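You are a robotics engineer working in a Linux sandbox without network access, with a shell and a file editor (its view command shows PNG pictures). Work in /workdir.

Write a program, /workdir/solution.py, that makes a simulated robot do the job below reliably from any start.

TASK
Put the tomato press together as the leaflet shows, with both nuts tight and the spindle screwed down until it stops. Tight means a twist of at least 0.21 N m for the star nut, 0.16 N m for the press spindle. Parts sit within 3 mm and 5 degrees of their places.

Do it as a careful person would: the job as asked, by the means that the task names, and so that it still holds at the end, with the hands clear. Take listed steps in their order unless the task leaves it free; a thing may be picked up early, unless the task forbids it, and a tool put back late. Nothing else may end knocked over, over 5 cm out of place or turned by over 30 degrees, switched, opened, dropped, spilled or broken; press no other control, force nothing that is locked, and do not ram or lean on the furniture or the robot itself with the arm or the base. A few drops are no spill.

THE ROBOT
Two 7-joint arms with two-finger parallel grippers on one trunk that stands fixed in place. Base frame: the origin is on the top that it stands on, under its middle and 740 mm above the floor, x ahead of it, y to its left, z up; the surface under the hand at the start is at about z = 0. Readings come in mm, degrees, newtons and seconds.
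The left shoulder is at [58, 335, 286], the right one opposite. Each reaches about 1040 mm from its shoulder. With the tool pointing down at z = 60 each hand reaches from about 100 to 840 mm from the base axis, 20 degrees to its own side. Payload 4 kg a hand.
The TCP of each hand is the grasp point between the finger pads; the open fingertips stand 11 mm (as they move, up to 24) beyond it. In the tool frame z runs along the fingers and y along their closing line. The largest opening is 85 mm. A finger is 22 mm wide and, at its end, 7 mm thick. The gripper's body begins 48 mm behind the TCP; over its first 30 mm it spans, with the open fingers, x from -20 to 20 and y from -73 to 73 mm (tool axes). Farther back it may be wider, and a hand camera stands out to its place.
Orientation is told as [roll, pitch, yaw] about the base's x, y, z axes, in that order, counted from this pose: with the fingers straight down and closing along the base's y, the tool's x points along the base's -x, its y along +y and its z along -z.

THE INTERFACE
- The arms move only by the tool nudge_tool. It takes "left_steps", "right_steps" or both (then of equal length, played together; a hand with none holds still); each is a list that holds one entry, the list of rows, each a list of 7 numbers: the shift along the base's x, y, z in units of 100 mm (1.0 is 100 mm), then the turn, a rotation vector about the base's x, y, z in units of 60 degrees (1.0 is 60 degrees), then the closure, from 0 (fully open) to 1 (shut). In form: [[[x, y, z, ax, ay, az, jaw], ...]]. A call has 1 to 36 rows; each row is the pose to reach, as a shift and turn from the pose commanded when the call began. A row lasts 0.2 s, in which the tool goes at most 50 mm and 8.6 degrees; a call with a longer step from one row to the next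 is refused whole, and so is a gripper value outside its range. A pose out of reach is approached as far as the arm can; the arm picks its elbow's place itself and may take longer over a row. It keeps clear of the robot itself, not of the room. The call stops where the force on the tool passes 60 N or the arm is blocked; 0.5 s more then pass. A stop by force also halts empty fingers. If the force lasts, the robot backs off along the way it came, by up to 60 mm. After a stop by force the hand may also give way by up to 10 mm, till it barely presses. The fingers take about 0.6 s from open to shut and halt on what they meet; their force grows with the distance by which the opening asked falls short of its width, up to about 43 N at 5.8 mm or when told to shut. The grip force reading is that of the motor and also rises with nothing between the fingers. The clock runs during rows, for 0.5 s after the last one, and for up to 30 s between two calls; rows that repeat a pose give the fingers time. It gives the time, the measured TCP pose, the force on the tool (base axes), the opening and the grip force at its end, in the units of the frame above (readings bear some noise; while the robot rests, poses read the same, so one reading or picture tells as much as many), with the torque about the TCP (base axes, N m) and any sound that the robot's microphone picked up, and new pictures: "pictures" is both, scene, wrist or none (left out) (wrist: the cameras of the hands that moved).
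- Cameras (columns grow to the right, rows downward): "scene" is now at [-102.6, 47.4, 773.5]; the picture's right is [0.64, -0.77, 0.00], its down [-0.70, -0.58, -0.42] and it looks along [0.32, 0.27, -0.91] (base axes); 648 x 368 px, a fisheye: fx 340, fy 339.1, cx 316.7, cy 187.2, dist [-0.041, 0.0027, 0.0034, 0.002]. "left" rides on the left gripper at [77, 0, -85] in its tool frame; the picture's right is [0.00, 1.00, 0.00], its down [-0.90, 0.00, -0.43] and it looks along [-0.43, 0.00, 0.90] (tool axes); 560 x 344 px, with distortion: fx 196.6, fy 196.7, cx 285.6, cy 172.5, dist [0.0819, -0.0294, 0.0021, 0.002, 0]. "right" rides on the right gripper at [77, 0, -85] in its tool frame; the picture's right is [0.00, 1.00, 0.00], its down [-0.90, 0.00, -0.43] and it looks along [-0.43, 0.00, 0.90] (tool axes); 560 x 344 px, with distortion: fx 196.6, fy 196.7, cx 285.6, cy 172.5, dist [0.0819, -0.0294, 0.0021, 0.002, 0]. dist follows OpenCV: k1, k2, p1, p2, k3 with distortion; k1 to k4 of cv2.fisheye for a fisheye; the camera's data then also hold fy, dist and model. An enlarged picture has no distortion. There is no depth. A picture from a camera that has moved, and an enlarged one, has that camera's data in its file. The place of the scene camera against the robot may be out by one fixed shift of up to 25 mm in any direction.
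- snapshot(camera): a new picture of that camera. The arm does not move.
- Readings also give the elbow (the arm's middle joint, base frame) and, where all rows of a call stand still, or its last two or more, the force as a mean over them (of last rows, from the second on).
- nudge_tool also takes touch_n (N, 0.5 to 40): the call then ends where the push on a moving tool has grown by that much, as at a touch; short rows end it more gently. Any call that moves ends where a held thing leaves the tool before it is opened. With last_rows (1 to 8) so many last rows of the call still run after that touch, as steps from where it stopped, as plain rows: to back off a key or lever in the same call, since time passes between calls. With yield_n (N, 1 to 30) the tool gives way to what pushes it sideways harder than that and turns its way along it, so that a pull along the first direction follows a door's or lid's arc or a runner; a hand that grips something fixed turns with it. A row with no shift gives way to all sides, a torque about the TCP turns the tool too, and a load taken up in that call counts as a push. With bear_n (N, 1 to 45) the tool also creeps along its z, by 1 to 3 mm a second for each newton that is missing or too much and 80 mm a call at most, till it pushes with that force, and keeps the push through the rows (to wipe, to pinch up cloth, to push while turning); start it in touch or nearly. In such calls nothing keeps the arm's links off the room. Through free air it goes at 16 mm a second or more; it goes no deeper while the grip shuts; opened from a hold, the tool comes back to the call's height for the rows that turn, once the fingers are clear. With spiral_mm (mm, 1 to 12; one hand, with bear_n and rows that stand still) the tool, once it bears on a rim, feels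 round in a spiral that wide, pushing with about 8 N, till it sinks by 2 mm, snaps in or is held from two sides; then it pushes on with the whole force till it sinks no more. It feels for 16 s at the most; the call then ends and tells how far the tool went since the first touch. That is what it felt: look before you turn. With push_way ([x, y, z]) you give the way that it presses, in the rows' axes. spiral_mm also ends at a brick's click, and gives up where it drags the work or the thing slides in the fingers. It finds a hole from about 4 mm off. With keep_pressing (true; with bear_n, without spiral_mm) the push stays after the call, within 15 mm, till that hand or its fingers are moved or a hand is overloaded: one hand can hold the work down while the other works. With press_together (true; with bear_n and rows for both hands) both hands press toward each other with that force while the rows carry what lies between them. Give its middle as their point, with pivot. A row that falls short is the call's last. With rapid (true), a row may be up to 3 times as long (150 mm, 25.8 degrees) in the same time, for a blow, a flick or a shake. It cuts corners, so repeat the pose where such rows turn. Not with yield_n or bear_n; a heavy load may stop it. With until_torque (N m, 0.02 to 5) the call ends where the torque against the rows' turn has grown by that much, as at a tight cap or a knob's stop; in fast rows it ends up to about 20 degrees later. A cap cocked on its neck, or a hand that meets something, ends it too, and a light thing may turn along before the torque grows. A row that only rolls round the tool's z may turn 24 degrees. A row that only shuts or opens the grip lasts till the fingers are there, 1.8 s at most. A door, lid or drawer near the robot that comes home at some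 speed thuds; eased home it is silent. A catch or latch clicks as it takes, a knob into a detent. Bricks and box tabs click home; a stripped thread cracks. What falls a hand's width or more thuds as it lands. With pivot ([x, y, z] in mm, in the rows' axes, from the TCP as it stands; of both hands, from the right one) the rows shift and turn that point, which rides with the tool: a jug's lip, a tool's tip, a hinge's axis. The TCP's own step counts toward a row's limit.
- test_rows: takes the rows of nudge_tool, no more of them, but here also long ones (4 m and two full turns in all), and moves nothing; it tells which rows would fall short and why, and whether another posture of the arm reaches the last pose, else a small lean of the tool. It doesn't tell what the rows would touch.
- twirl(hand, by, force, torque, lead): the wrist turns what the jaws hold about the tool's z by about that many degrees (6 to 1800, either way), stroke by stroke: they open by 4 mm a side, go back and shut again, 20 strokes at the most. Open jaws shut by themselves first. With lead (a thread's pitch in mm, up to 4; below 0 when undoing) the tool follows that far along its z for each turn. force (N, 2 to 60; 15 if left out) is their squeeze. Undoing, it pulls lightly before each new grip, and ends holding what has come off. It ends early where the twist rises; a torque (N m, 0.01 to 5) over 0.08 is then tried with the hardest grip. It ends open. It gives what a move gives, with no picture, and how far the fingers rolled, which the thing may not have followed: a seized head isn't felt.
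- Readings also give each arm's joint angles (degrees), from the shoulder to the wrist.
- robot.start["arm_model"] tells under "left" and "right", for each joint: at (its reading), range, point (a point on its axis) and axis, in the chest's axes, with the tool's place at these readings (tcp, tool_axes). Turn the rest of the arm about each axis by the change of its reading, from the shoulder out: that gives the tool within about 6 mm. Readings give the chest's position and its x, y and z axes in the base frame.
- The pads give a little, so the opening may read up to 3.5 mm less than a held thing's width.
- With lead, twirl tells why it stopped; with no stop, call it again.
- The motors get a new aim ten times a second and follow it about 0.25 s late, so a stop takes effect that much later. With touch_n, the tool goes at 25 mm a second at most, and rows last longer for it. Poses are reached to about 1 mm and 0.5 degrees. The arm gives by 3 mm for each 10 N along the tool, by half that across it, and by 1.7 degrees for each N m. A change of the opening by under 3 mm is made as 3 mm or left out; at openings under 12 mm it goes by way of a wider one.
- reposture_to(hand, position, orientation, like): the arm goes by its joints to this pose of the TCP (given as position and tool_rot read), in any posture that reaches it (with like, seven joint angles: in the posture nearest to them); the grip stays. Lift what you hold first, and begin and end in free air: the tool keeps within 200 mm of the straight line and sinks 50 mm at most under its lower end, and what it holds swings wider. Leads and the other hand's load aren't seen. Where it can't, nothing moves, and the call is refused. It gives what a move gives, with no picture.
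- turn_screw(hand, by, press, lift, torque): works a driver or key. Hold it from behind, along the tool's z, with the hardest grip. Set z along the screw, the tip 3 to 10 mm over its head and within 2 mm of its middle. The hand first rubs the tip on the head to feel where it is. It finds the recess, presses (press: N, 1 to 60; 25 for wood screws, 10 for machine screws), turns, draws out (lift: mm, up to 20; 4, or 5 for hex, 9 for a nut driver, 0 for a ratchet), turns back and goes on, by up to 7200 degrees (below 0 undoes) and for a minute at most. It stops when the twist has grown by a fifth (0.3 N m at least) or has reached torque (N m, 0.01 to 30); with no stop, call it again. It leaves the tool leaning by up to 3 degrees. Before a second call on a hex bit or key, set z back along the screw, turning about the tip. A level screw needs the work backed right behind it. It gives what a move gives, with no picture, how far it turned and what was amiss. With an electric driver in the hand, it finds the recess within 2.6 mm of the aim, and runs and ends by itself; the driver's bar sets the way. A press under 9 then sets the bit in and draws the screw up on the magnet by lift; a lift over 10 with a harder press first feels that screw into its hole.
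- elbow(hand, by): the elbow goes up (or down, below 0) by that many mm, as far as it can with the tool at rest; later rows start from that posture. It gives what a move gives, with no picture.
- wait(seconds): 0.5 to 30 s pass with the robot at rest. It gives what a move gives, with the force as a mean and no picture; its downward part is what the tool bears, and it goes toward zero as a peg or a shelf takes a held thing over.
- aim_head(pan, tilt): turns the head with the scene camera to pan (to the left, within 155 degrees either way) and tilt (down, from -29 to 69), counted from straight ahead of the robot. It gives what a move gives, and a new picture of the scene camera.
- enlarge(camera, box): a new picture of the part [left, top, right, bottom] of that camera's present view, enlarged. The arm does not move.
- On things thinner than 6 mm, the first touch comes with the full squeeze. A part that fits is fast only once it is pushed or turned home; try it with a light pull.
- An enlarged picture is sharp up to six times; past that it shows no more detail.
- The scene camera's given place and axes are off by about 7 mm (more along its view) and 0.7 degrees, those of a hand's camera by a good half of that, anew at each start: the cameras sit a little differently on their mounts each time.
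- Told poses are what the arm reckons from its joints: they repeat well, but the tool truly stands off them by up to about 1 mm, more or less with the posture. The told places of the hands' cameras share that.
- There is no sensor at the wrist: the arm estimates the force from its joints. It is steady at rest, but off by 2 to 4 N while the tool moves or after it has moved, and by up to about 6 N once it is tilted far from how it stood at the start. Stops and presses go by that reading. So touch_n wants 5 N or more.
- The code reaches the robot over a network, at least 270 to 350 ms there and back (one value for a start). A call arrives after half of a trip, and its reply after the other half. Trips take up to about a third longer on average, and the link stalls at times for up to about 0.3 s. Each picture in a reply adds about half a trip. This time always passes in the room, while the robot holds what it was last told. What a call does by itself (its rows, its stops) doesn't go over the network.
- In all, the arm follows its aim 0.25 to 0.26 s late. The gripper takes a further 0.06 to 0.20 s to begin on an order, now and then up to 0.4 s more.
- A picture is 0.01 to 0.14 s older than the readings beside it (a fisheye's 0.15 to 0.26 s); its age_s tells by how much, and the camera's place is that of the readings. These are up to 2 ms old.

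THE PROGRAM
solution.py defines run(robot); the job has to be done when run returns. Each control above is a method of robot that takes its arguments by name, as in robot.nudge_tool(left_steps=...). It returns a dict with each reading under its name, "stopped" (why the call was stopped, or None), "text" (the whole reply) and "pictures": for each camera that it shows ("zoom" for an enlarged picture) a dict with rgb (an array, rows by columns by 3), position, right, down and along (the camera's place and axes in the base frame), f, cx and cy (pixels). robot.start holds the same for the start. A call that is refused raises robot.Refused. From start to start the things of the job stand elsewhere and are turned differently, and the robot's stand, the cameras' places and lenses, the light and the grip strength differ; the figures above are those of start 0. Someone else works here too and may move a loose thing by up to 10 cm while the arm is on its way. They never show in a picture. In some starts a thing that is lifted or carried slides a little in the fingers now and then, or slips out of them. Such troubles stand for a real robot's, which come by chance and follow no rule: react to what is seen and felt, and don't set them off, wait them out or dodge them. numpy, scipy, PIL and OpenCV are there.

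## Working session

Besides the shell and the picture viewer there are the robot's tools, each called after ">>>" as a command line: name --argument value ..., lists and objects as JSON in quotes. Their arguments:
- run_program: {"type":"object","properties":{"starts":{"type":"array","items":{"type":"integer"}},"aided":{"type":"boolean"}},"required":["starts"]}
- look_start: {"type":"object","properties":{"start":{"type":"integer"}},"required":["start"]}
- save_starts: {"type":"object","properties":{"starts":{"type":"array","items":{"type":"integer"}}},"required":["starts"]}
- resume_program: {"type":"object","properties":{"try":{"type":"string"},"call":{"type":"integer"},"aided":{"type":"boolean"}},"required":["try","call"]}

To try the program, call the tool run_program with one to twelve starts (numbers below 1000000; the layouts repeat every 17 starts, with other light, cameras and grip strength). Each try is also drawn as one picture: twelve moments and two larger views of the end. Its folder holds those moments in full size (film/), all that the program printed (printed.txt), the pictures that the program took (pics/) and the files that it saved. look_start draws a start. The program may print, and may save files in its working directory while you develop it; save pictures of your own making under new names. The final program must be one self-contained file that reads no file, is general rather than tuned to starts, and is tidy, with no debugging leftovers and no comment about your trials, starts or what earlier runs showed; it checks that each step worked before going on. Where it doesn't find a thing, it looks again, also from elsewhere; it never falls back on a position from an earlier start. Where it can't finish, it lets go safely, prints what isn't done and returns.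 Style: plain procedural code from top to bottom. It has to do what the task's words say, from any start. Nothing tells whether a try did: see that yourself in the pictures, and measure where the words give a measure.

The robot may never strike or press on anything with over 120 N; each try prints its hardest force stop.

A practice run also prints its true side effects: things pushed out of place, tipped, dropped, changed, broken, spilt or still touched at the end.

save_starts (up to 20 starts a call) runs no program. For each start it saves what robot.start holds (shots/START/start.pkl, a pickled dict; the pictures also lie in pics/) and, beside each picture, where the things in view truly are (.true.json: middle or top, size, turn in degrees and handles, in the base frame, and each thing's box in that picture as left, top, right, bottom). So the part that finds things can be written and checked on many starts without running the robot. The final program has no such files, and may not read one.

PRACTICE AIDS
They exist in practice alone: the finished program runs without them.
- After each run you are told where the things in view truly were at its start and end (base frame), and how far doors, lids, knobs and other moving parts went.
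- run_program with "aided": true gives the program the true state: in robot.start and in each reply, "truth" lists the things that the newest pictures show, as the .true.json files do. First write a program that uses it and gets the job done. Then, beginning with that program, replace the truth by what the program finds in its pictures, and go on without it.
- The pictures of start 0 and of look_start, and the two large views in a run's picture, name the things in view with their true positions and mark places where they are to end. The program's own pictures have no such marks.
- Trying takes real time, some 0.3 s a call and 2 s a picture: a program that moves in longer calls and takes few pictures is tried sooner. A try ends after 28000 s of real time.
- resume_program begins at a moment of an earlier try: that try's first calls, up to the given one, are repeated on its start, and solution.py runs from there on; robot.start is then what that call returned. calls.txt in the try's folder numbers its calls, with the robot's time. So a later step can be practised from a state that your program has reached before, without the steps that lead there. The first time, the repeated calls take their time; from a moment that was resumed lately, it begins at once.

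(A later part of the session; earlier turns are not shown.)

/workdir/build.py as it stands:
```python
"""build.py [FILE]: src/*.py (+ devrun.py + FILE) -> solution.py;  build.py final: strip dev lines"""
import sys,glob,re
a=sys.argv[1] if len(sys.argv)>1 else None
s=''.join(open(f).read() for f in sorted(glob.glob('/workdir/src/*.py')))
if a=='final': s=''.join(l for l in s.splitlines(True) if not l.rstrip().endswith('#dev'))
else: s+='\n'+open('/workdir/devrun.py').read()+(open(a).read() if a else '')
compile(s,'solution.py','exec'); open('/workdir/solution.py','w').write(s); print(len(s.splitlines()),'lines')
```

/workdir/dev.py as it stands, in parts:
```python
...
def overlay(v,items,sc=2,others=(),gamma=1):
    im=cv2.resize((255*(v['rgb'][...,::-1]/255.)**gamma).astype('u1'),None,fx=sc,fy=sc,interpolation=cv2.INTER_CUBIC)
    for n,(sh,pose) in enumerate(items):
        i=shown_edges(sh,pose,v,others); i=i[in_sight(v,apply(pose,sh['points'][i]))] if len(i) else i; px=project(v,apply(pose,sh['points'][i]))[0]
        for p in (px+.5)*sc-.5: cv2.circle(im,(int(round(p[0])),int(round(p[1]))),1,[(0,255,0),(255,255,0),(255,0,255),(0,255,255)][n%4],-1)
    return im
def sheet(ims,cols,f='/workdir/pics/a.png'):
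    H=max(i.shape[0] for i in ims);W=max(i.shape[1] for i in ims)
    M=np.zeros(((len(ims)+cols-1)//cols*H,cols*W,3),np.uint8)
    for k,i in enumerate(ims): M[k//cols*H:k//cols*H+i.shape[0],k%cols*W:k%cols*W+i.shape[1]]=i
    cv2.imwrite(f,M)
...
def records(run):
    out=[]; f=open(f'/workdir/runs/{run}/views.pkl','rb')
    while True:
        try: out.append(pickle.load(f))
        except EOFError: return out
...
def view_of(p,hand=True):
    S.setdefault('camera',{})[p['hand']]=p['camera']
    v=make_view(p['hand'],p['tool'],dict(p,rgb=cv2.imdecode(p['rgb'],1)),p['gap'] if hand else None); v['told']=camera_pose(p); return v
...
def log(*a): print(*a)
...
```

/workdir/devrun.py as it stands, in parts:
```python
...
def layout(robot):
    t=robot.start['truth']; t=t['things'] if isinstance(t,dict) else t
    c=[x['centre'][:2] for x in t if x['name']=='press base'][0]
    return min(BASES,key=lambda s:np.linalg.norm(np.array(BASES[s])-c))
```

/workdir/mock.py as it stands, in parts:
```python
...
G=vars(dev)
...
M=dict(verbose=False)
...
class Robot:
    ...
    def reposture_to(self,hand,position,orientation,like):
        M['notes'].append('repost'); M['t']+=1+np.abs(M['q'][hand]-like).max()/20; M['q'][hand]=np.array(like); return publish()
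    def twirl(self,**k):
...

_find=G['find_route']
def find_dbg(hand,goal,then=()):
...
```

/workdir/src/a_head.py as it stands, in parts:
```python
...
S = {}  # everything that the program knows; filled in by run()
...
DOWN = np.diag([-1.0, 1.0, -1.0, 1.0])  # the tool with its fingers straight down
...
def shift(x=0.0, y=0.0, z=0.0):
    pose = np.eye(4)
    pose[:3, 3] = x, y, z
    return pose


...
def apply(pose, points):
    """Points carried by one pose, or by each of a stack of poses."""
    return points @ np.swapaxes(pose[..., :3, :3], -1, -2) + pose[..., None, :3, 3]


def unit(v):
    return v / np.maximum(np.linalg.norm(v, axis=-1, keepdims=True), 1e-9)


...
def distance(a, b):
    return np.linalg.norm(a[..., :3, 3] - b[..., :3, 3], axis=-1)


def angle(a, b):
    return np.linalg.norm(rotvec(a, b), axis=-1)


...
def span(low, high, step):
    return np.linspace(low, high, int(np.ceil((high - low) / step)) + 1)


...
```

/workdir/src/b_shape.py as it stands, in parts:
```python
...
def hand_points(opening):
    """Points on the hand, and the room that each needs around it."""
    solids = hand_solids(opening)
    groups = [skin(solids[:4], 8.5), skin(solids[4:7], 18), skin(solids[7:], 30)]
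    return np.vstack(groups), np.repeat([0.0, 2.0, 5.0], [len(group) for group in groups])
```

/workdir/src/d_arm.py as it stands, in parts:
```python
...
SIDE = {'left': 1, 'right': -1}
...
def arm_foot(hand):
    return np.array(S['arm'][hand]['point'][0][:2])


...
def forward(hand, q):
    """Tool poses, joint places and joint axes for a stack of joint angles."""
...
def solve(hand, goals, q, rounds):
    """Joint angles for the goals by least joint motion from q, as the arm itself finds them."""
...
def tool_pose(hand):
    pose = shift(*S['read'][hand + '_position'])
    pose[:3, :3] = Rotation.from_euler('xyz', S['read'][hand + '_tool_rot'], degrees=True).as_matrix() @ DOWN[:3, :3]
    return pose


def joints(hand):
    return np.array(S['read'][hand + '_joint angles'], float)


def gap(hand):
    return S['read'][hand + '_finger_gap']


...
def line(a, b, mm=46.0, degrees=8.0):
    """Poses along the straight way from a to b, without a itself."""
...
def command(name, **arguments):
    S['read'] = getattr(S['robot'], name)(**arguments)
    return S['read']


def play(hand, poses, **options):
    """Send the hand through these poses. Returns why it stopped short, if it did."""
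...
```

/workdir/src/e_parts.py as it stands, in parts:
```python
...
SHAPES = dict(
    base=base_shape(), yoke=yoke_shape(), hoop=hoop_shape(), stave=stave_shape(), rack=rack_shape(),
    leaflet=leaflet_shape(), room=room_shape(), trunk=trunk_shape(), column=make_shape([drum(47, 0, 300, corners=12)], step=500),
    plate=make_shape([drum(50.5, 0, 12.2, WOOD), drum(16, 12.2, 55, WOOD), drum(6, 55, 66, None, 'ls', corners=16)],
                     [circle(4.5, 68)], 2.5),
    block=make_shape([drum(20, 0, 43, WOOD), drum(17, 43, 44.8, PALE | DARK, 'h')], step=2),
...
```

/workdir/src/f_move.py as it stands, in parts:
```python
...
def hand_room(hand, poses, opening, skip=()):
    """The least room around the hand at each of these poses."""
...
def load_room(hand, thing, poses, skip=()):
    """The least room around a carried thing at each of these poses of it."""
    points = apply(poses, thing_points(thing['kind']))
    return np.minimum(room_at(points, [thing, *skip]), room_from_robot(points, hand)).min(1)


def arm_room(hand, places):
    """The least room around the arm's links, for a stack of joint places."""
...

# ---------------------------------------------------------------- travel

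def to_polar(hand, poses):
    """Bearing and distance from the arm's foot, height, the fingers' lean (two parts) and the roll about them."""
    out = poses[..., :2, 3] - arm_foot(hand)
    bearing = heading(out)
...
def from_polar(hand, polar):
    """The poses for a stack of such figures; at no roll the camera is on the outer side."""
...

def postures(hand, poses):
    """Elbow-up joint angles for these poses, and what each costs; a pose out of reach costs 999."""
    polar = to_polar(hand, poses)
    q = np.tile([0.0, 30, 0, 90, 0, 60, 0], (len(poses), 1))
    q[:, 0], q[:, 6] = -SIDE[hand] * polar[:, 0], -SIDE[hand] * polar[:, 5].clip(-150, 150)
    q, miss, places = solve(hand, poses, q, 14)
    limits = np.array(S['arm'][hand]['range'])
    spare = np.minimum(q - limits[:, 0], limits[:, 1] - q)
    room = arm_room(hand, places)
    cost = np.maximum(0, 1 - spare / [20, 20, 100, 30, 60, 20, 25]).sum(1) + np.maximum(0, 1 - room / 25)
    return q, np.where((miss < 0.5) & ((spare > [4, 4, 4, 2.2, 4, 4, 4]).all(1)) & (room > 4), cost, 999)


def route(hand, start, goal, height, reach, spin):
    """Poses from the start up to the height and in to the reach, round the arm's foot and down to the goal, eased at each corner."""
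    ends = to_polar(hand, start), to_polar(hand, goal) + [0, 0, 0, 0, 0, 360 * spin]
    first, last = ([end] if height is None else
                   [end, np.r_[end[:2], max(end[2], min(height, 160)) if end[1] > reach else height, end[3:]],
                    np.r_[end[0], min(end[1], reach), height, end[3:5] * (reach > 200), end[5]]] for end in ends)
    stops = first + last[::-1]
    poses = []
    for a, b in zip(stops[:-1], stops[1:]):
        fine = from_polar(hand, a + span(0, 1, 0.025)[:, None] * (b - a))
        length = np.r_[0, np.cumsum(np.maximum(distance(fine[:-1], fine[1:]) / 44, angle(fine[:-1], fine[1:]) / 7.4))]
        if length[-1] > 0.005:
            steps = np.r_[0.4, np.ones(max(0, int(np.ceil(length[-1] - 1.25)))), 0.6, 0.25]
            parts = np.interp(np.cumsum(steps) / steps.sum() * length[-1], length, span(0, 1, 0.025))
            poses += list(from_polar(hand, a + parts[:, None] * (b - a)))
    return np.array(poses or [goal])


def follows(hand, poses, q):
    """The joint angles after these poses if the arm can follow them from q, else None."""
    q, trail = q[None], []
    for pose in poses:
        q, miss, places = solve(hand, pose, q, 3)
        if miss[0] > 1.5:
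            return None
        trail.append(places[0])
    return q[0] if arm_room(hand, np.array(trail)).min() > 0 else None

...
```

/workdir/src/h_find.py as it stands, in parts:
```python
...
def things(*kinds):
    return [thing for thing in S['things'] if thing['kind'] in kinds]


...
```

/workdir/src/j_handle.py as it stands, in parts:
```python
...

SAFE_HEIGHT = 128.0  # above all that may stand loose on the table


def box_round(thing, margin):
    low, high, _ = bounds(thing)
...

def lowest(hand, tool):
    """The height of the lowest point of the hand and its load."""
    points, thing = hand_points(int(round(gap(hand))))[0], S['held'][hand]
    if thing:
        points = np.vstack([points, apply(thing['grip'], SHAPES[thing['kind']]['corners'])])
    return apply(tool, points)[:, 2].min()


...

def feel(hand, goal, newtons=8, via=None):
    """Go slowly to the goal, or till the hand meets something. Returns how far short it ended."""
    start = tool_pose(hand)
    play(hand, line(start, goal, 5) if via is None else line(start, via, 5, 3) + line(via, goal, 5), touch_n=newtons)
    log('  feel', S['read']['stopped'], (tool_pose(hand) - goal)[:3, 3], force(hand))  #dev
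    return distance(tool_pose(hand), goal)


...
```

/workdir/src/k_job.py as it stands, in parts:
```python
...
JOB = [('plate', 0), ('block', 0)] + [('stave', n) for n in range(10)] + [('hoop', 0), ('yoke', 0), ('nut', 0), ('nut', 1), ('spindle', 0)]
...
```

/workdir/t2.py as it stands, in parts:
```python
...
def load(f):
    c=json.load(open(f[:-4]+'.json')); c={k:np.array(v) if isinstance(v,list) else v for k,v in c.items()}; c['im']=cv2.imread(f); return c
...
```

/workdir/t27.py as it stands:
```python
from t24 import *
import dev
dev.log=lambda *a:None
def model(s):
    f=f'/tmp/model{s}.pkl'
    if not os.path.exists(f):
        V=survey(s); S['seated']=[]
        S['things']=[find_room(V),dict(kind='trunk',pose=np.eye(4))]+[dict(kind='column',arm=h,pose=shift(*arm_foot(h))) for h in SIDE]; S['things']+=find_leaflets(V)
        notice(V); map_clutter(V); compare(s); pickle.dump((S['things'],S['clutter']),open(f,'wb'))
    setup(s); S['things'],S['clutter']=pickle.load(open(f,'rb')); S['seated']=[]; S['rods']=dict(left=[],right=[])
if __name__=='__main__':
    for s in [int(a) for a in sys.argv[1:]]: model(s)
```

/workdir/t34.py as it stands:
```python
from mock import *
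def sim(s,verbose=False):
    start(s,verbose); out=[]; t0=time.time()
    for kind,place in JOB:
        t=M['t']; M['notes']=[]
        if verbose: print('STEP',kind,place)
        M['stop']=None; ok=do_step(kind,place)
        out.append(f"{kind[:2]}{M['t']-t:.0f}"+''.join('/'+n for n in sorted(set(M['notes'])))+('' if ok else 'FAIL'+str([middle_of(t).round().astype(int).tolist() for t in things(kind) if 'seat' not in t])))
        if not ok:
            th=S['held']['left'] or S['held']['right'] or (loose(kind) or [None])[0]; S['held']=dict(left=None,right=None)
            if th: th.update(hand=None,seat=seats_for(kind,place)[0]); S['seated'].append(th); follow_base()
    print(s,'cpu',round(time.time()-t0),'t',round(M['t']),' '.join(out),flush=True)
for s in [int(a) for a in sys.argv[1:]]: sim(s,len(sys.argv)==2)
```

```bash
cd /workdir; python3 - <<'E'
s=open('src/f_move.py').read()
a=s.index('def postures(')
s=s[:a]+'''def postures(hand, poses):
    """Elbow-up joint angles for these poses, and what each costs; a pose out of reach costs 999."""
    polar = to_polar(hand, poses)
    q = np.tile([0.0, 30, 0, 90, 0, 60, 0], (len(poses), 1))
    q[:, 0], q[:, 6] = -SIDE[hand] * polar[:, 0], -SIDE[hand] * polar[:, 5].clip(-150, 150)
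    q, miss, places = solve(hand, poses, q, 14)
    limits = np.array(S['arm'][hand]['range'], float)
    limits[5, 0] = 0
    spare = np.minimum(q - limits[:, 0], limits[:, 1] - q)
    room = arm_room(hand, places)
    cost = np.maximum(0, 1 - spare / [20, 20, 100, 30, 60, 20, 25]).sum(1) + np.maximum(0, 1 - room / 25)
    return q, np.where((miss < 0.5) & (spare > [4, 4, 4, 2.2, 4, 4, 4]).all(1) & (room > 4), cost, 999)


def follows(hand, poses, q):
    """The joint angles after these poses if the arm can follow them from q, else None."""
    q, trail = q[None], []
    for pose in poses:
        q, miss, places = solve(hand, pose, q, 4)
        if miss[0] > 1.5:
            return None
        trail.append(places[0])
    return q[0] if not trail or arm_room(hand, np.array(trail)).min() > 0 else None


def way_room(hand, poses):
    """The least room around the hand and its load at each pose."""
    room = np.minimum(hand_room(hand, poses, max(gap(hand), 85 * (1 - S['jaw'][hand]))), poses[:, 2, 3] - 20)
    thing = S['held'][hand]
    if thing:
        carried = poses @ thing['grip']
        room = np.min([room, load_room(hand, thing, carried), apply(carried, SHAPES[thing['kind']]['corners'])[..., 2].min(1)], 0)
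    return room


def is_clear(hand, poses, growth=0.25):
    """Whether the hand has room on this way; it needs less near the ends if it is tight there."""
    room = way_room(hand, poses)
    needs = [min(room[end], 6) - 2 + growth * (distance(poses, poses[end]) + angle(poses, poses[end])) for end in (0, -1)]
    return (room >= np.minimum(np.minimum(*needs), 16)).all()


def lowest(hand, tool):
    """The height of the lowest point of the hand and its load."""
    points, thing = hand_points(int(round(gap(hand))))[0], S['held'][hand]
    if thing:
        points = np.vstack([points, apply(thing['grip'], SHAPES[thing['kind']]['corners'])])
    return apply(tool, points)[:, 2].min()


def eased(fine):
    """Rows along these closely spaced poses that start and end gently."""
    length = np.r_[0, np.cumsum(np.maximum(distance(fine[:-1], fine[1:]) / 43, angle(fine[:-1], fine[1:]) / 7.2))]
    steps = np.r_[0.4, np.ones(max(0, int(np.ceil(length[-1] - 1.25)))), 0.6, 0.25]
    index = np.interp(np.cumsum(steps) / steps.sum() * length[-1], length, np.arange(len(fine)))
    return list(fine[np.round(index).astype(int)]) if length[-1] > 0.005 else []


def way_up(hand, pose, q, height):
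    """The end of a straight way up from this pose, with nothing lower than the height, and the joint angles there; or None."""
    rise = max(0.0, height - lowest(hand, pose))
    outward, back = unit(pose[:3, 3] * [1, 1, 0] - np.r_[arm_foot(hand), 0]), -pose[:3, 2] * [1, 1, 0]
    for aside in (0 * X, back, -0.5 * outward, 0.5 * outward, -1.2 * outward):
        top = shift(*rise * (Z + aside)) @ pose
        poses = np.array([pose] + line(pose, top, 20))
        angles = follows(hand, poses, q)
        if angles is not None and is_clear(hand, poses, 0):
            return top, angles
    return None


def way_by_rows(hand, start, goal, q, like, heights):
    """The shortest clear way round the arm's foot, at one of the heights, that ends near a posture; or None."""
    first, last = to_polar(hand, start), to_polar(hand, goal)
    last[5] += 360 * np.round((first[5] - SIDE[hand] * (like[6] - q[6]) - last[5]) / 360)
    for height in heights:
        stops = [first] + [np.r_[end[:2], height, end[3:]] for end in (first, last) if height] + [last]
        poses = [pose for a, b in zip(stops[:-1], stops[1:]) for pose in eased(from_polar(hand, a + span(0, 1, 0.002)[:, None] * (b - a)))]
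        if is_clear(hand, np.array([start] + poses + [goal])):
            angles = follows(hand, poses, q)
            if angles is not None and np.abs(angles - like)[[1, 3, 5]].max() < 8 and np.abs(angles - like).max() < 40:
                return poses
    return None


def way_by_joints(hand, start, goal):
    """Postures that lead from one to another, if need be by way of a raised or a folded arm; or None."""
    stops = [[None] + [np.r_[-SIDE[hand] * to_polar(hand, forward(hand, q[None])[0][0])[0], middle, q[6]]
                       for middle in ([-2, 0, 84, 0, 88], [-24, 0, 112, 0, 92])] for q in (start, goal)]
    ways = [[q for q in (start, first, last, goal) if q is not None] for first in stops[0] for last in stops[1]]
    for way in sorted(ways, key=lambda way: np.abs(np.diff(way, axis=0)).max(1).sum()):
        legs = list(zip(way[:-1], way[1:]))
        tools, places, _ = forward(hand, np.vstack([np.linspace(a, b, 2 + int(np.abs(b - a).max() / 3)) for a, b in legs]))
        if is_clear(hand, tools) and arm_room(hand, places).min() > 0:
            return [q for a, b in legs for q in np.linspace(a, b, 2 + int(np.abs(b - a)[:6].max() / 60))[1:]]
    return None


def reposture(hand, q):
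    """Move the arm by its joints. Returns whether it got there."""
    pose = forward(hand, q[None])[0][0]
    orientation = Rotation.from_matrix(pose[:3, :3] @ DOWN[:3, :3]).as_euler('xyz', degrees=True)
    try:
        return not command('reposture_to', hand=hand, position=pose[:3, 3].tolist(), orientation=orientation.tolist(), like=q.tolist())['stopped']
    except S['robot'].Refused as refusal:
        log('  refused', refusal)  #dev
        return False


def straight(a, b):
    return eased(np.array([a] + line(a, b, 1, 0.2)))


def travel(hand, goal, like=None):
    """Take the hand to the goal through free air, to end near a posture. Returns whether it got there."""
    start = tool_pose(hand)
    like = postures(hand, goal[None])[0][0] if like is None else like
    poses = way_by_rows(hand, start, goal, joints(hand), like, [None])
    if poses is None:
        up, down = way_up(hand, start, joints(hand), SAFE_HEIGHT), way_up(hand, goal, like, SAFE_HEIGHT)
        if not up or not down:
            return False
        top = max(up[0][2, 3], down[0][2, 3])
        across = way_by_rows(hand, up[0], down[0], up[1], down[1], [None, top] + [z for z in (200, 270, 350, 430) if z > top + 20])
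        if across is None:
            stops = way_by_joints(hand, up[1], down[1])
            if not stops or play(hand, straight(start, up[0])) or not all(reposture(hand, q) for q in stops):
                return False
            poses = straight(tool_pose(hand), goal)
        else:
            poses = straight(start, up[0]) + across + straight(down[0], goal)
    return not play(hand, poses) and distance(tool_pose(hand), goal) < 6


def go_over(hand, tool, height, back=0.0):
    """Travel to above this pose of the tool, drawn back along the fingers, with nothing lower than the height."""
    near = tool @ shift(0, 0, -back)
    q = follows(hand, line(tool, near), postures(hand, tool[None])[0][0])
    top = q is not None and way_up(hand, near, q, height)
    return bool(top) and travel(hand, *top)
'''
s=s.replace('''# ---------------------------------------------------------------- travel
''','''# ---------------------------------------------------------------- travel

SAFE_HEIGHT = 128.0  # above all that may stand loose on the table

''')
open('src/f_move.py','w').write(s)
s=open('src/j_handle.py').read()
s=s.replace("SAFE_HEIGHT = 128.0  # above all that may stand loose on the table\n\n\n","")
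a=s.index("def lowest("); b=s.index("def feel(")
s=s[:a]+s[b:]
open('src/j_handle.py','w').write(s)
s=open('mock.py').read()
a=s.index("_find=G['find_route']")
s=s[:a]+'''
def wrap_(name):
    f=G[name]
    def g(hand,*a,**k):
        r=f(hand,*a,**k)
        if (r is None or r is False) and M['verbose'] and (name!='way_by_rows' or len(a[-1])>1):
            print('   NO',name,hand,*[(to_polar(hand,x).round() if x.shape==(4,4) else x.round()) if isinstance(x,np.ndarray) else x for x in a])
        return r
    G[name]=g
for n_ in ('way_up','way_by_joints','way_by_rows','go_over','travel'): wrap_(n_)
'''
s=s.replace("M['notes'].append('repost');","M['nrep']=M.get('nrep',0)+1;")
open('mock.py','w').write(s)
s=open('t34.py').read()
s=s.replace("'t',round(M['t']),","'t',round(M['t']),'rep',M.pop('nrep',0),").replace("for t in things(kind) if 'seat' not in t]))","for t in things(kind) if 'seat' not in t][:2])+('HELD' if S['held']['left'] or S['held']['right'] else ''))")
open('t34.py','w').write(s)
E
cat > all.sh <<'E'
python3 $1 0 1 2 3 4 5 6 7 8 > /tmp/o1 2>&1 &  python3 $1 9 10 11 12 13 14 15 16 > /tmp/o2 2>&1; wait; cat /tmp/o1 /tmp/o2 | cut -c1-${2:-500}
E
sh all.sh t34.py
```

```text
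0 cpu 6 t 732 rep 17 pl58 bl33 st30 st64 st59 st57 st22FAIL[[9, 998, 5], [390, 1030, 5]] st0FAIL[[390, 1030, 5], [354, 959, 5]] st0FAIL[[354, 959, 5], [370, 774, 5]] st0FAIL[[370, 774, 5], [291, 1079, 5]] st84 st0FAIL[[291, 1079, 5]] ho50 yo0FAIL[[197, 1166, 32]] nu68 nu66 sp102
1 cpu 9 t 979 rep 28 pl49 bl28 st31 st31 st59 st73 st0FAIL[[479, 622, 5], [703, 704, 5]] st56 st0FAIL[[723, 390, 5], [767, 373, 5]] st87 st85 st81 ho31 yo28 nu99 nu92 sp110
2 cpu 8 t 981 rep 26 pl52 bl29 st33 st83 st60 st63 st85 st63 st54 st61 st59 st57 ho52 yo31 nu68 nu65 sp24FAIL[[69, -142, 18]]
3 cpu 7 t 916 rep 15 pl28 bl25 st34 st67 st54 st82 st55 st76 st78 st55 st0FAIL[[607, 400, 5], [714, 645, 5]] st0FAIL[[714, 645, 5]] ho27 yo28 nu99 nu66 sp102
4 cpu 10 t 928 rep 42 pl0FAIL[[-125, -77, 33]] bl29 st42 st72 st79 st79 st65 st68 st57 st23FAIL[[532, 646, 5], [323, 636, 5]] st0FAIL[[323, 636, 5], [607, 235, 5]] st65 ho23FAIL[[-95, 142, 8]]HELD yo42 nu65 nu65 sp115
5 cpu 7 t 886 rep 26 pl37 bl29 st67 st59 st64 st53 st64 st92 st54 st77 st59 st0FAIL[[300, 779, 5]] ho32 yo28 nu65 nu67 sp0FAIL[[95, 219, 18]]
6 cpu 12 t 1168 rep 29 pl28 bl51 st64 st64 st59 st59 st54 st57 st80 st83 st67 st83 ho30 yo29 nu92 nu123FAIL[[296, 3, 11]] sp105
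7 cpu 7 t 846 rep 17 pl48 bl28 st61 st80 st0FAIL[[589, 280, 5], [331, -57, 5]] st0FAIL[[331, -57, 5], [496, 674, 5]] st79 st57 st60 st0FAIL[[658, 535, 5], [836, 578, 5]] st76 st0FAIL[[836, 578, 5]] ho55 yo32 nu65 nu97 sp68
8 cpu 6 t 928 rep 25 pl28 bl30 st27 st28 st61 st53 st77 st61 st63 st80 st60 st0FAIL[] ho28 yo29 nu94 nu65 sp102
9 cpu 7 t 1043 rep 28 pl31 bl25 st31 st59 st56 st54 st56 st100 st56 st74 st63 st61 ho55 yo39 nu69 nu69 sp104
10 cpu 5 t 685 rep 17 pl32 bl29 st39 st29 st27 st28 st31 st55 st0FAIL[[280, 1076, 5], [96, 1050, 5]] st0FAIL[[96, 1050, 5], [0, 842, 5]] st0FAIL[[0, 842, 5], [96, 986, 5]] st60 ho53 yo28 nu65 nu68 sp102
11 cpu 7 t 1017 rep 22 pl34 bl29 st56 st56 st83 st55 st58 st87 st62 st78 st56 st0FAIL[[208, 1047, 5]] ho61 yo28 nu70 nu68 sp97
12 cpu 7 t 860 rep 16 pl30 bl32 st65 st61 st56 st57 st68 st78 st55 st54 st0FAIL[[308, 825, 5], [395, 846, 5]] st0FAIL[[395, 846, 5]] ho53 yo28 nu88 nu71 sp24FAIL[[199, 147, 18]]
13 cpu 6 t 954 rep 28 pl39 bl42 st57 st54 st54 st75 st56 st73 st77 st57 st67 st0FAIL[[451, 808, 5]] ho34 yo0FAIL[[439, 1008, 32]] nu67 nu72 sp90
14 cpu 8 t 960 rep 20 pl31 bl29 st60 st58 st60 st82 st58 st73 st77 st81 st59 st0FAIL[[153, 852, 5]] ho53 yo29 nu71 nu0FAIL[] sp99
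15 cpu 7 t 987 rep 28 pl50 bl29 st65 st56 st61 st58 st76 st74 st77 st60 st60/short7 st0FAIL[[446, 599, 5]] ho27 yo29 nu89 nu71 sp66
16 cpu 7 t 908 rep 21 pl28 bl74 st33 st29 st59 st62 st85 st66 st79 st77 st82 st0FAIL[[652, 726, 5]] ho27 yo28 nu68 nu72 sp0FAIL[[96, 21, 18]]
```

```bash
cd /workdir; cat > x3.py <<'E'
_run=run
def run(robot):
    JOB[:]={2:[('plate',0),('block',0),('yoke',0)],9:[('yoke',0),('nut',0)],8:[('yoke',0),('spindle',0)]}[layout(robot)]
    _run(robot)
E
python3 build.py x3.py
```

```text
1756 lines
```

>>> run_program --starts '[2,9,8]' --aided true

```text
start 2: the program ran to its end; ended at 166 s after 95 calls; force stops 0; side effects: none; picture: runs/012_start2/film.png
truly, at the start (base frame, mm): press base middle [322.0, 300.0, 56.0], turned -135.0 degrees; basket stave middle [614.0, 721.0, 5.0], turned -178.0 degrees; basket stave middle [304.0, 619.0, 5.0], turned -92.0 degrees; basket stave middle [370.0, 559.0, 5.0], turned -69.0 degrees; basket stave middle [340.0, 707.0, 50.0], turned -98.0 degrees; basket stave middle [720.0, 313.0, 5.0], turned -140.0 degrees; basket stave middle [685.0, 605.0, 5.0], turned -168.0 degrees; basket stave middle [501.0, 447.0, 21.0], turned -123.0 degrees; basket stave middle [598.0, 362.0, 5.0], turned 56.0 degrees; basket stave middle [437.0, 770.0, 5.0], turned 86.0 degrees; basket stave middle [774.0, 434.0, 5.0], turned 126.0 degrees; pressing plate middle [-133.0, 194.0, 34.0], turned 53.0 degrees; thrust block middle [48.0, -111.0, 23.0], turned -86.0 degrees; basket hoop middle [100.0, 167.0, 8.0], turned -144.0 degrees; press yoke middle [583.0, 435.0, 32.0], turned -135.0 degrees; star nut middle [480.0, 193.0, 11.0], turned -38.0 degrees
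truly, at the end (base frame, mm): press base middle [322.0, 300.0, 56.0], turned -135.0 degrees; basket stave middle [614.0, 721.0, 5.0], turned -178.0 degrees; basket stave middle [304.0, 619.0, 5.0], turned -92.0 degrees; basket stave middle [370.0, 559.0, 5.0], turned -69.0 degrees; basket stave middle [340.0, 707.0, 50.0], turned -98.0 degrees; basket stave middle [720.0, 313.0, 5.0], turned -140.0 degrees; basket stave middle [685.0, 605.0, 5.0], turned -168.0 degrees; basket stave middle [501.0, 447.0, 21.0], turned -123.0 degrees; basket stave middle [598.0, 362.0, 5.0], turned 56.0 degrees; basket stave middle [437.0, 770.0, 5.0], turned 86.0 degrees; basket stave middle [774.0, 434.0, 5.0], turned 126.0 degrees; pressing plate middle [329.0, 293.0, 52.0], turned -172.0 degrees; thrust block middle [329.0, 292.0, 98.0], turned -16.0 degrees; basket hoop middle [100.0, 167.0, 8.0], turned -144.0 degrees; press yoke middle [330.0, 293.0, 120.0], turned -135.0 degrees; star nut middle [480.0, 193.0, 11.0], turned -38.0 degrees

start 9: the program ran to its end; ended at 323 s after 75 calls; force stops 0; side effects: none; picture: runs/012_start9/film.png
truly, at the start (base frame, mm): press base middle [266.0, 590.0, 56.0], turned -90.0 degrees; basket stave middle [46.0, 789.0, 5.0], turned -178.0 degrees; basket stave middle [286.0, 830.0, 50.0], turned -87.0 degrees; basket stave middle [198.0, 1130.0, 5.0], turned 21.0 degrees; basket stave middle [107.0, 921.0, 11.0], turned -114.0 degrees; basket stave middle [30.0, 1000.0, 5.0], turned -134.0 degrees; basket stave middle [131.0, 969.0, 5.0], turned -157.0 degrees; basket stave middle [315.0, 831.0, 5.0], turned -12.0 degrees; basket stave middle [420.0, 672.0, 5.0], turned -101.0 degrees; basket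 stave middle [111.0, 873.0, 5.0], turned 86.0 degrees; basket stave middle [99.0, 629.0, 5.0], turned 61.0 degrees; pressing plate middle [164.0, 151.0, 34.0], turned -47.0 degrees; thrust block middle [406.0, 390.0, 23.0], turned 50.0 degrees; basket hoop middle [198.0, 336.0, 8.0], turned -94.0 degrees; press yoke middle [476.0, 969.0, 32.0], turned -62.0 degrees; star nut middle [412.0, 508.0, 11.0], turned -51.0 degrees
truly, at the end (base frame, mm): press base middle [266.0, 590.0, 56.0], turned -90.0 degrees; basket stave middle [46.0, 789.0, 5.0], turned -178.0 degrees; basket stave middle [286.0, 830.0, 50.0], turned -87.0 degrees; basket stave middle [198.0, 1130.0, 5.0], turned 21.0 degrees; basket stave middle [107.0, 921.0, 11.0], turned -114.0 degrees; basket stave middle [30.0, 1000.0, 5.0], turned -134.0 degrees; basket stave middle [131.0, 969.0, 5.0], turned -157.0 degrees; basket stave middle [315.0, 831.0, 5.0], turned -12.0 degrees; basket stave middle [420.0, 672.0, 5.0], turned -101.0 degrees; basket stave middle [111.0, 873.0, 5.0], turned 86.0 degrees; basket stave middle [99.0, 629.0, 5.0], turned 61.0 degrees; pressing plate middle [164.0, 151.0, 34.0], turned -47.0 degrees; thrust block middle [406.0, 390.0, 23.0], turned 50.0 degrees; basket hoop middle [198.0, 336.0, 8.0], turned -94.0 degrees; press yoke middle [276.0, 589.0, 120.0], turned 90.0 degrees; star nut middle [412.0, 508.0, 11.0], turned -51.0 degrees

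start 8: the program ran to its end; ended at 130 s after 69 calls; force stops 0; side effects: none; picture: runs/012_start8/film.png
truly, at the start (base frame, mm): press base middle [266.0, 490.0, 56.0], turned -90.0 degrees; basket stave middle [156.0, 1006.0, 5.0], turned 124.0 degrees; basket stave middle [310.0, 771.0, 5.0], turned 170.0 degrees; basket stave middle [87.0, 593.0, 5.0], turned 36.0 degrees; basket stave middle [457.0, 649.0, 50.0], turned 104.0 degrees; basket stave middle [405.0, 605.0, 5.0], turned 175.0 degrees; basket stave middle [132.0, 917.0, 5.0], turned 5.0 degrees; basket stave middle [129.0, 736.0, 5.0], turned 169.0 degrees; basket stave middle [317.0, 740.0, 15.0], turned 23.0 degrees; basket stave middle [413.0, 511.0, 50.0], turned 168.0 degrees; basket stave middle [101.0, 465.0, 5.0], turned -135.0 degrees; pressing plate middle [242.0, 10.0, 34.0], turned -155.0 degrees; thrust block middle [523.0, 144.0, 23.0], turned 40.0 degrees; basket hoop middle [214.0, 205.0, 8.0], turned -86.0 degrees; press yoke middle [410.0, 833.0, 32.0], turned 87.0 degrees; star nut middle [384.0, 274.0, 11.0], turned 177.0 degrees
truly, at the end (base frame, mm): press base middle [266.0, 490.0, 56.0], turned -90.0 degrees; basket stave middle [156.0, 1006.0, 5.0], turned 124.0 degrees; basket stave middle [310.0, 771.0, 5.0], turned 170.0 degrees; basket stave middle [87.0, 593.0, 5.0], turned 36.0 degrees; basket stave middle [457.0, 649.0, 50.0], turned 104.0 degrees; basket stave middle [405.0, 605.0, 5.0], turned 175.0 degrees; basket stave middle [132.0, 917.0, 5.0], turned 5.0 degrees; basket stave middle [129.0, 736.0, 5.0], turned 169.0 degrees; basket stave middle [317.0, 740.0, 15.0], turned 23.0 degrees; basket stave middle [413.0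, 511.0, 50.0], turned 168.0 degrees; basket stave middle [101.0, 465.0, 5.0], turned -135.0 degrees; pressing plate middle [242.0, 10.0, 34.0], turned -155.0 degrees; thrust block middle [523.0, 144.0, 23.0], turned 40.0 degrees; basket hoop middle [214.0, 205.0, 8.0], turned -86.0 degrees; press yoke middle [276.0, 491.0, 120.0], turned 90.0 degrees; star nut middle [384.0, 274.0, 11.0], turned 177.0 degrees
Not done: the spindle and what follows it.
```

```bash
cd /workdir; for s in 2 9 8; do echo == $s; grep -v "   fit\|   new\|  pic \|leaflet" runs/012_start$s/log.txt | sed 's/stopped in row \([0-9]*\) (left hand): the force on the tool changed by as much as was asked; the commanded pose now lies on the row.s line, as far along as the tool got/TOUCH\1/' | cut -c1-520; done
```

```text
== 2
40 STEP plate 0
66  pick plate left [-132.6  194.3   33. ] aim None lean 20.0 open 43 TRUE-est [-0.4 -0.3  1. ] yaw 53.0 tilt 0 z [0.0, 68.0]
69   feel None [-0.3  0.3  0.6] [0.6 0.8 0. ]
71   gap 31.7 [ 0.9  0.9 -0.1] [ 0.3 -0.1  0.6]
72   lifted 31.7 [ 1.1  1.2 -1. ] [-0.26, 0.14, 0.01]
90   load plate [-1.2 -0.1  0.9] [-0.   1.7  0. ] support 0.67 TRUE-est [ 1.  -0.2  1.2] yaw -172.0 tilt 0 z [125.0, 194.0]
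90   base [ 0.6  0.  -0.1] [ 0.   0.  -0.3] -0.1 support 0.90 TRUE-est [ 0.5 -0.5  0. ] yaw -135.0 tilt 0 z [0.0, 112.0]
96   feel None [-0.3  0.   0.1] [-0.2 -0.8 -0.5]
96   load plate [ 0.2 -0.  -0.1] [-0.  -0.2 -0. ] support 0.66 TRUE-est [ 1.  -0.7  1.9] yaw -172.0 tilt 2 z [46.0, 119.0]
96   base [-0.1  0.1 -0.1] [ 0.  0. -0.] -0.2 support 0.88 TRUE-est [ 0.6 -0.7  0.1] yaw -135.0 tilt 0 z [0.0, 112.0]
101   feel TOUCH9 [-0.4  0.2 12.2] [-0.4 -1.6  0.7]
101   seat height [ 0.  -0.4  0.2]
104   sits [-0.  -0.3  2.1] [ 0.3  0.3 -0. ] support 0.80 TRUE-est [0.8 0.1 1.2] yaw -172.0 tilt 0 z [18.0, 86.0]
104 STEP block 0
110    gone block [  47.7 -110.8   22.4] shown 1.00 own 0.08 bare 0.71
115  pick block left [  85.9 -149.1   22.4] aim None lean 0.0 open 51 TRUE-est [0.1 0.1 0.6] yaw -91.0 tilt 0 z [0.0, 45.0]
118   feel None [ 0.4 -1.   0.4] [-0.5 -0.1 -0.9]
120   gap 39.5 [ 0.8 -0.8 -0.8] [-0.  -0.4  0.6]
122   lifted 39.5 [-0.9 -1.4 -1.5] [0.18, -0.19, -0.05]
127   load block [ 0.1 -0.1  0.1] [-0.1 -0.3  0. ] support 0.96 TRUE-est [-0.1  0.3 -0.5] yaw -16.0 tilt 0 z [126.0, 171.0]
127   base [ 0.1 -0.3 -0. ] [-0. -0. -0.] -0.2 support 0.94 TRUE-est [ 0.5 -0.4  0.2] yaw -135.0 tilt 0 z [0.0, 112.0]
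131   feel None [-0.3  0.1 -0.3] [ 0.9  0.7 -1.1]
131   load block [-0.1 -0.   0.1] [-0. -0.  0.] support 0.95 TRUE-est [0.  0.3 0.2] yaw -16.0 tilt 0 z [92.0, 137.0]
131   base [-0.4 -0.4 -0.2] [-0. -0.  0.] -0.4 support 0.94 TRUE-est [0.9 0.  0.3] yaw -135.0 tilt 0 z [0.0, 112.0]
135   feel TOUCH6 [-0.  -0.  14.4] [-0.2  0.2  0.1]
135   seat height [ 0.  -0.2  2.4]
138   sits [0.  0.5 3.2] [ 0. -0. -0.] support 0.95 TRUE-est [ 0.1 -0.2  3. ] yaw -16.0 tilt 0 z [75.0, 120.0]
138 STEP yoke 0
144  pick yoke left [583.4 434.3  32. ] aim None lean 0.0 open 33.6 TRUE-est [-0.4  0.7 -0. ] yaw -135.0 tilt 0 z [0.0, 64.0]
147   feel None [0.7 0.1 0.3] [ 1.1 -0.1  0.8]
148   gap 22.1 [1.  0.  0.8] [-0.4  0.  -0.1]
149   lifted 22.1 [ 0.3  0.2 -4.6] [0.16, -0.14, -0.17]
154   load yoke [0.1 0.1 0.4] [0.  1.2 0. ] support 0.86 TRUE-est [-0.1  0.8  1.4] yaw -135.0 tilt 0 z [132.0, 197.0]
154   base [ 0.1  0.  -0.2] [-0.  -0.  -0.1] -0.6 support 0.93 TRUE-est [ 0.8 -0.1  0.6] yaw -135.0 tilt 0 z [0.0, 112.0]
158   feel None [ 0.2 -0.3  0.2] [ 0.6 -0.6 -3.1]
158   load yoke [-0.  -0.   0.1] [ 0.  -0.7 -0. ] support 0.83 TRUE-est [0.1 1.2 1. ] yaw -135.0 tilt 1 z [118.0, 186.0]
158   base [ 0.2 -0.1  0.1] [-0.  -0.   0.2] -0.5 support 0.94 TRUE-est [0.6 0.  0.5] yaw -135.0 tilt 0 z [0.0, 112.0]
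163   feel TOUCH9 [ 0.2  0.2 11.4] [ 0.2 -0.4 -2.6]
163   seat height [-0.3  0.3 -0.6]
165   sits [-0.3 -0.1  0.5] [0.1 0.1 0.2] support 0.83 TRUE-est [0.8 0.7 0.3] yaw -135.0 tilt 0 z [88.0, 152.0]
== 9
52 STEP yoke 0
78  pick yoke left [475.1 968.4  32. ] aim None lean 15.0 open 33.6 TRUE-est [ 0.9  0.6 -0. ] yaw -62.0 tilt 0 z [0.0, 64.0]
81   feel None [0.1 0.3 0.7] [-0.1 -1.4  0.1]
83   gap 22.1 [ 1.3 -1.5 -0.7] [0.  0.4 0.6]
84   lifted 22.1 [ 2.7  0.2 -2.9] [-0.4, 0.2, 0.2]
94   load yoke [ 0.2 -0.1  2.1] [-0.1 -0.2  0.2] support 0.85 TRUE-est [0.6 0.1 0.9] yaw 90.0 tilt 1 z [124.0, 189.0]
94   base [ 3.  -0.3 -1. ] [0.  0.  0.2] -1.0 support 0.93 TRUE-est [2.2 1.1 0.9] yaw -90.0 tilt 0 z [0.0, 112.0]
98   feel None [-0.5 -0.5  0.8] [ 1.1  0.2 -2.3]
98   load yoke [-0.1  0.   0.3] [-0.  -0.1 -0. ] support 0.85 TRUE-est [ 0.5  1.  -0. ] yaw 90.0 tilt 1 z [119.0, 184.0]
98   base [ 0.2 -0.7  0.2] [-0.   0.   0.3] -0.7 support 0.88 TRUE-est [1.9 1.8 0.7] yaw -90.0 tilt 0 z [0.0, 112.0]
102   feel TOUCH8 [ 0.3  0.4 12.1] [ 1.4 -0.4 -1.6]
102   seat height [-0.1  0.3  0.2]
105   sits [-0.5  0.6 -1. ] [ 0.4 -0.2  0.2] support 0.70 TRUE-est [0.9 0.8 0.5] yaw 90.0 tilt 0 z [88.0, 152.0]
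105 STEP nut 0
113  pick nut left [381.1 121.1  11. ] aim None lean 0.0 open 40 TRUE-est [ 30.9 386.9   0. ] yaw -51.0 tilt 0 z [0.0, 22.0]
116   feel None [-0.3 -0.4 -0.5] [ 1.7 -1.2  0. ]
117   gap 27.7 [ 1.9 -1.5  0.5] [-0.3 -0.5 -0. ]
119   lifted 27.7 [ 1.8 -1.1 -1.1] [0.02, 0.38, 0.03]
122   load nut [ 1.6 -0.1  0.7] [ 0.  -4.9 -0. ] support 0.78 TRUE-est [ 137.    55.5 -165. ] yaw -51.0 tilt 0 z [0.0, 22.0]
122   base [ 0.   1.5 -0.5] [-0.   0.  -0.1] -1.2 support 0.83 TRUE-est [1.9 0.2 1.2] yaw -90.0 tilt 0 z [0.0, 112.0]
127   feel None [-0.1  0.2 -0. ] [ 0.4 -0.3  0. ]
127   load nut [-0.2 -0.   0.2] [0.  0.3 0. ] support 0.81 TRUE-est [ 137.    53.1 -117.6] yaw -51.0 tilt 0 z [0.0, 22.0]
127   base [ 0.   0.1 -0.7] [-0.   0.  -0.1] -1.9 support 0.83 TRUE-est [1.8 0.1 1.9] yaw -90.0 tilt 0 z [0.0, 112.0]
131   feel TOUCH4 [ 1.1 -0.5 11.1] [ 3.3 -1.5 -0.3]
131   seat height [ 0.5  1.2 -0.9]
183   twirl t: 183.1 | left_position: [276.6, 453.5, 137.6] | left_tool_rot: [-0.2, -4.8, 119.8] | left_wrist_force: [0.5, -1.3, 0.0] | left_mean force: [0.41, -1.56, -0.03] | left_wrist_torque: [0.05, 0.15, 0.08] | left_finger_gap: 41.6 | left_gripper_force: 0.1 | left_joint angles: [-22.9, 9.0, 1.4, 135.3, 7.7, 36.2, 78.2] | left_elbow: [119.0, 361.1, 701.1] | right_position: [360.4, -330.8, 429.3] | right_tool_rot: [0.0, 0.2, 179.9] | right_wrist_force: [-0.6, 1.7, 0.8] | right_mean force: [-0.54, 1.67, 0.78] | 
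246   twirl t: 245.6 | left_position: [276.8, 453.3, 135.5] | left_tool_rot: [0.6, -5.0, 119.3] | left_wrist_force: [1.6, -0.8, 0.5] | left_mean force: [1.43, -1.05, 0.0] | left_wrist_torque: [-0.02, 0.19, -0.04] | left_finger_gap: 41.6 | left_gripper_force: 0.1 | left_joint angles: [-73.4, 20.0, -60.9, 133.4, 33.0, 43.5, 48.9] | left_elbow: [91.1, 465.0, 683.1] | right_position: [360.4, -330.8, 429.3] | right_tool_rot: [0.0, 0.2, 179.9] | right_wrist_force: [-0.5, 1.7, 0.8] | right_mean force: [-0.53, 1.66, 0.86] 
308   twirl t: 307.7 | left_position: [276.6, 453.4, 135.1] | left_tool_rot: [0.7, -5.0, 119.2] | left_wrist_force: [1.4, -1.4, 1.1] | left_mean force: [0.95, -1.25, 0.23] | left_wrist_torque: [0.06, 0.23, 0.05] | left_finger_gap: 41.6 | left_gripper_force: 0.0 | left_joint angles: [-75.4, 21.8, -64.2, 133.4, 35.3, 44.8, 46.1] | left_elbow: [88.9, 478.0, 679.1] | right_position: [360.4, -330.7, 429.3] | right_tool_rot: [0.0, 0.2, 179.9] | right_wrist_force: [-0.4, 1.6, 1.0] | right_mean force: [-0.4, 1.58, 1.01] | 
320   twirl t: 319.7 | left_position: [276.4, 453.6, 135.1] | left_tool_rot: [1.0, -4.7, 108.6] | left_wrist_force: [2.3, -1.1, 1.2] | left_mean force: [2.21, -1.0, 1.1] | left_wrist_torque: [-0.09, 0.31, 0.12] | left_finger_gap: 41.6 | left_gripper_force: 0.1 | left_joint angles: [-77.3, 22.6, -66.8, 133.8, 37.1, 45.0, 54.8] | left_elbow: [85.1, 485.0, 676.9] | right_position: [360.4, -330.8, 429.3] | right_tool_rot: [0.0, 0.2, 179.9] | right_wrist_force: [-0.3, 1.3, 1.0] | right_mean force: [-0.39, 1.37, 1.0] | r
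322   sits [ 1.8  1.  -4.4] [ 0.4  0.1 -0. ] support 0.82 TRUE-est [ 136.9   53.  -108.1] yaw -51.0 tilt 0 z [0.0, 22.0]
== 8
45 STEP yoke 0
67  pick yoke left [409.6 833.2  32. ] aim None lean 0.0 open 33.6 TRUE-est [ 0.4 -0.2  0. ] yaw 87.0 tilt 0 z [0.0, 64.0]
70   feel None [-0.3 -0.4 -0.3] [ 0.6  0.  -0.1]
72   gap 22.1 [0.4 0.  0.2] [-0.3  0.   0.2]
74   lifted 22.1 [ 0.1 -0.2 -3.3] [0.14, -0.02, 0.0]
78   load yoke [-0.6  0.2  2.3] [0.  0.5 0.1] support 0.87 TRUE-est [-0.1  0.4  1.5] yaw 90.0 tilt 0 z [126.0, 190.0]
78   base [ 0.6 -1.  -1. ] [0.  0.  0.1] -1.0 support 0.96 TRUE-est [1.4 0.2 0.9] yaw -90.0 tilt 0 z [0.0, 112.0]
81   feel None [-0.4  0.6  0.2] [ 0.8 -0.4 -3.9]
81   load yoke [ 0. -0.  0.] [ 0.  -0.1  0. ] support 0.87 TRUE-est [-0.1 -0.2  1.4] yaw 90.0 tilt 1 z [118.0, 187.0]
81   base [-0.2  0.5 -0.4] [ 0.  0. -0.] -1.3 support 0.96 TRUE-est [ 1.6 -0.3  1.3] yaw -90.0 tilt 0 z [0.0, 112.0]
86   feel TOUCH9 [ 0.5  0.  11.6] [-0.1  0.6 -3.4]
86   seat height [-0.2  0.4 -0.4]
89   sits [-0.4 -0.2  0.5] [ 0.2  0.3 -0.3] support 0.81 TRUE-est [0.5 0.8 1.1] yaw 90.0 tilt 0 z [88.0, 152.0]
89 STEP spindle 0
97  pick spindle left [489.    2.1  17.9] aim 2 lean 0.0 open 64 
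100   feel None [ 0.4  0.6 -0.5] [0.2 0.5 0.2]
102   gap 54.0 [-0.2  0.9  1.2] [0.6 0.1 0.6]
104   lifted 54.0 [-0.2  0.2 -1.8] [-0.11, -0.09, -0.04]
116   load spindle [-2.6  0.2  2.6] [-0.   2.7  0.1] support 0.61 
119   feel None [-0.8 -0.3  1.6] [0.  0.5 3.3]
```

```bash
cd /workdir; tail -8 runs/012_start9/calls.txt | cut -c1-400; grep -A30 "STEP spindle" runs/012_start8/log.txt | tail -12 | cut -c1-200; tail -5 runs/012_start8/calls.txt; grep "  pic " runs/012_start9/log.txt | tail -8;  python3 - <<'E'
from dev import *
R=records('012_start9'); print(R[-1]['keys']); R8=records('012_start8'); print([ (i,p['tag']) for i,p in enumerate(R8)][-6:])
ims=[]
for p in [R[-6],R[-3],R[-2],R[-1],R8[-3],R8[-1]]:
    v=view_of(p); ims.append(overlay(v,[(SHAPES[t['kind']],t['pose']) for t in p['things'] if t['kind'] in ('nut','spindle','yoke')],1.4,gamma=.7))
sheet(ims,2)
E
```

```text
68 130.7 s nudge_tool
69 183.1 s twirl
70 245.6 s twirl
71 307.7 s twirl
72 319.7 s twirl
73 321.1 s nudge_tool
74 322.4 s nudge_tool
75 322.7 s enlarge
102   gap 54.0 [-0.2  0.9  1.2] [0.6 0.1 0.6]
104   lifted 54.0 [-0.2  0.2 -1.8] [-0.11, -0.09, -0.04]
114     pic 18 set_down
114    fit plate [243.7  10.3  33. ] lean 0.0 blur 1.46 support 0.75 shown 0.89 own 0.97 bare 0.00
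116     pic 19 check_load
116   load spindle [-2.6  0.2  2.6] [-0.   2.7  0.1] support 0.61 
119   feel None [-0.8 -0.3  1.6] [0.  0.5 3.3]
125     pic 20 examine
125    fit plate [244.8   8.6  33. ] lean 0.0 blur 1.16 support 0.68 shown 0.90 own 1.00 bare 0.00
125    fit spindle [ 443.4 -103.6   17.9] lean 71.6 blur 1.03 support 0.47 shown 1.00 own 0.95 bare 0.05
129     pic 21 examine
129    fit spindle [ 443.  -105.5   17.9] lean 71.6 blur 1.03 support 0.65 shown 1.00 own 1.00 bare 0.00
65 125.3 s nudge_tool
66 125.6 s enlarge
67 127.6 s nudge_tool
68 129.1 s nudge_tool
69 129.4 s enlarge
105     pic 15 sits
110     pic 16 examine
113     pic 17 examine
122     pic 18 check_load
122     pic 19 locate_press
127     pic 20 check_load
127     pic 21 locate_press
322     pic 22 sits
['stopped', 'text', '3.46 times; it has an f, cx and cy of its own', 'truth', 'pictures']
[(16, 'examine'), (17, 'examine'), (18, 'set_down'), (19, 'check_load'), (20, 'examine'), (21, 'examine')]
```

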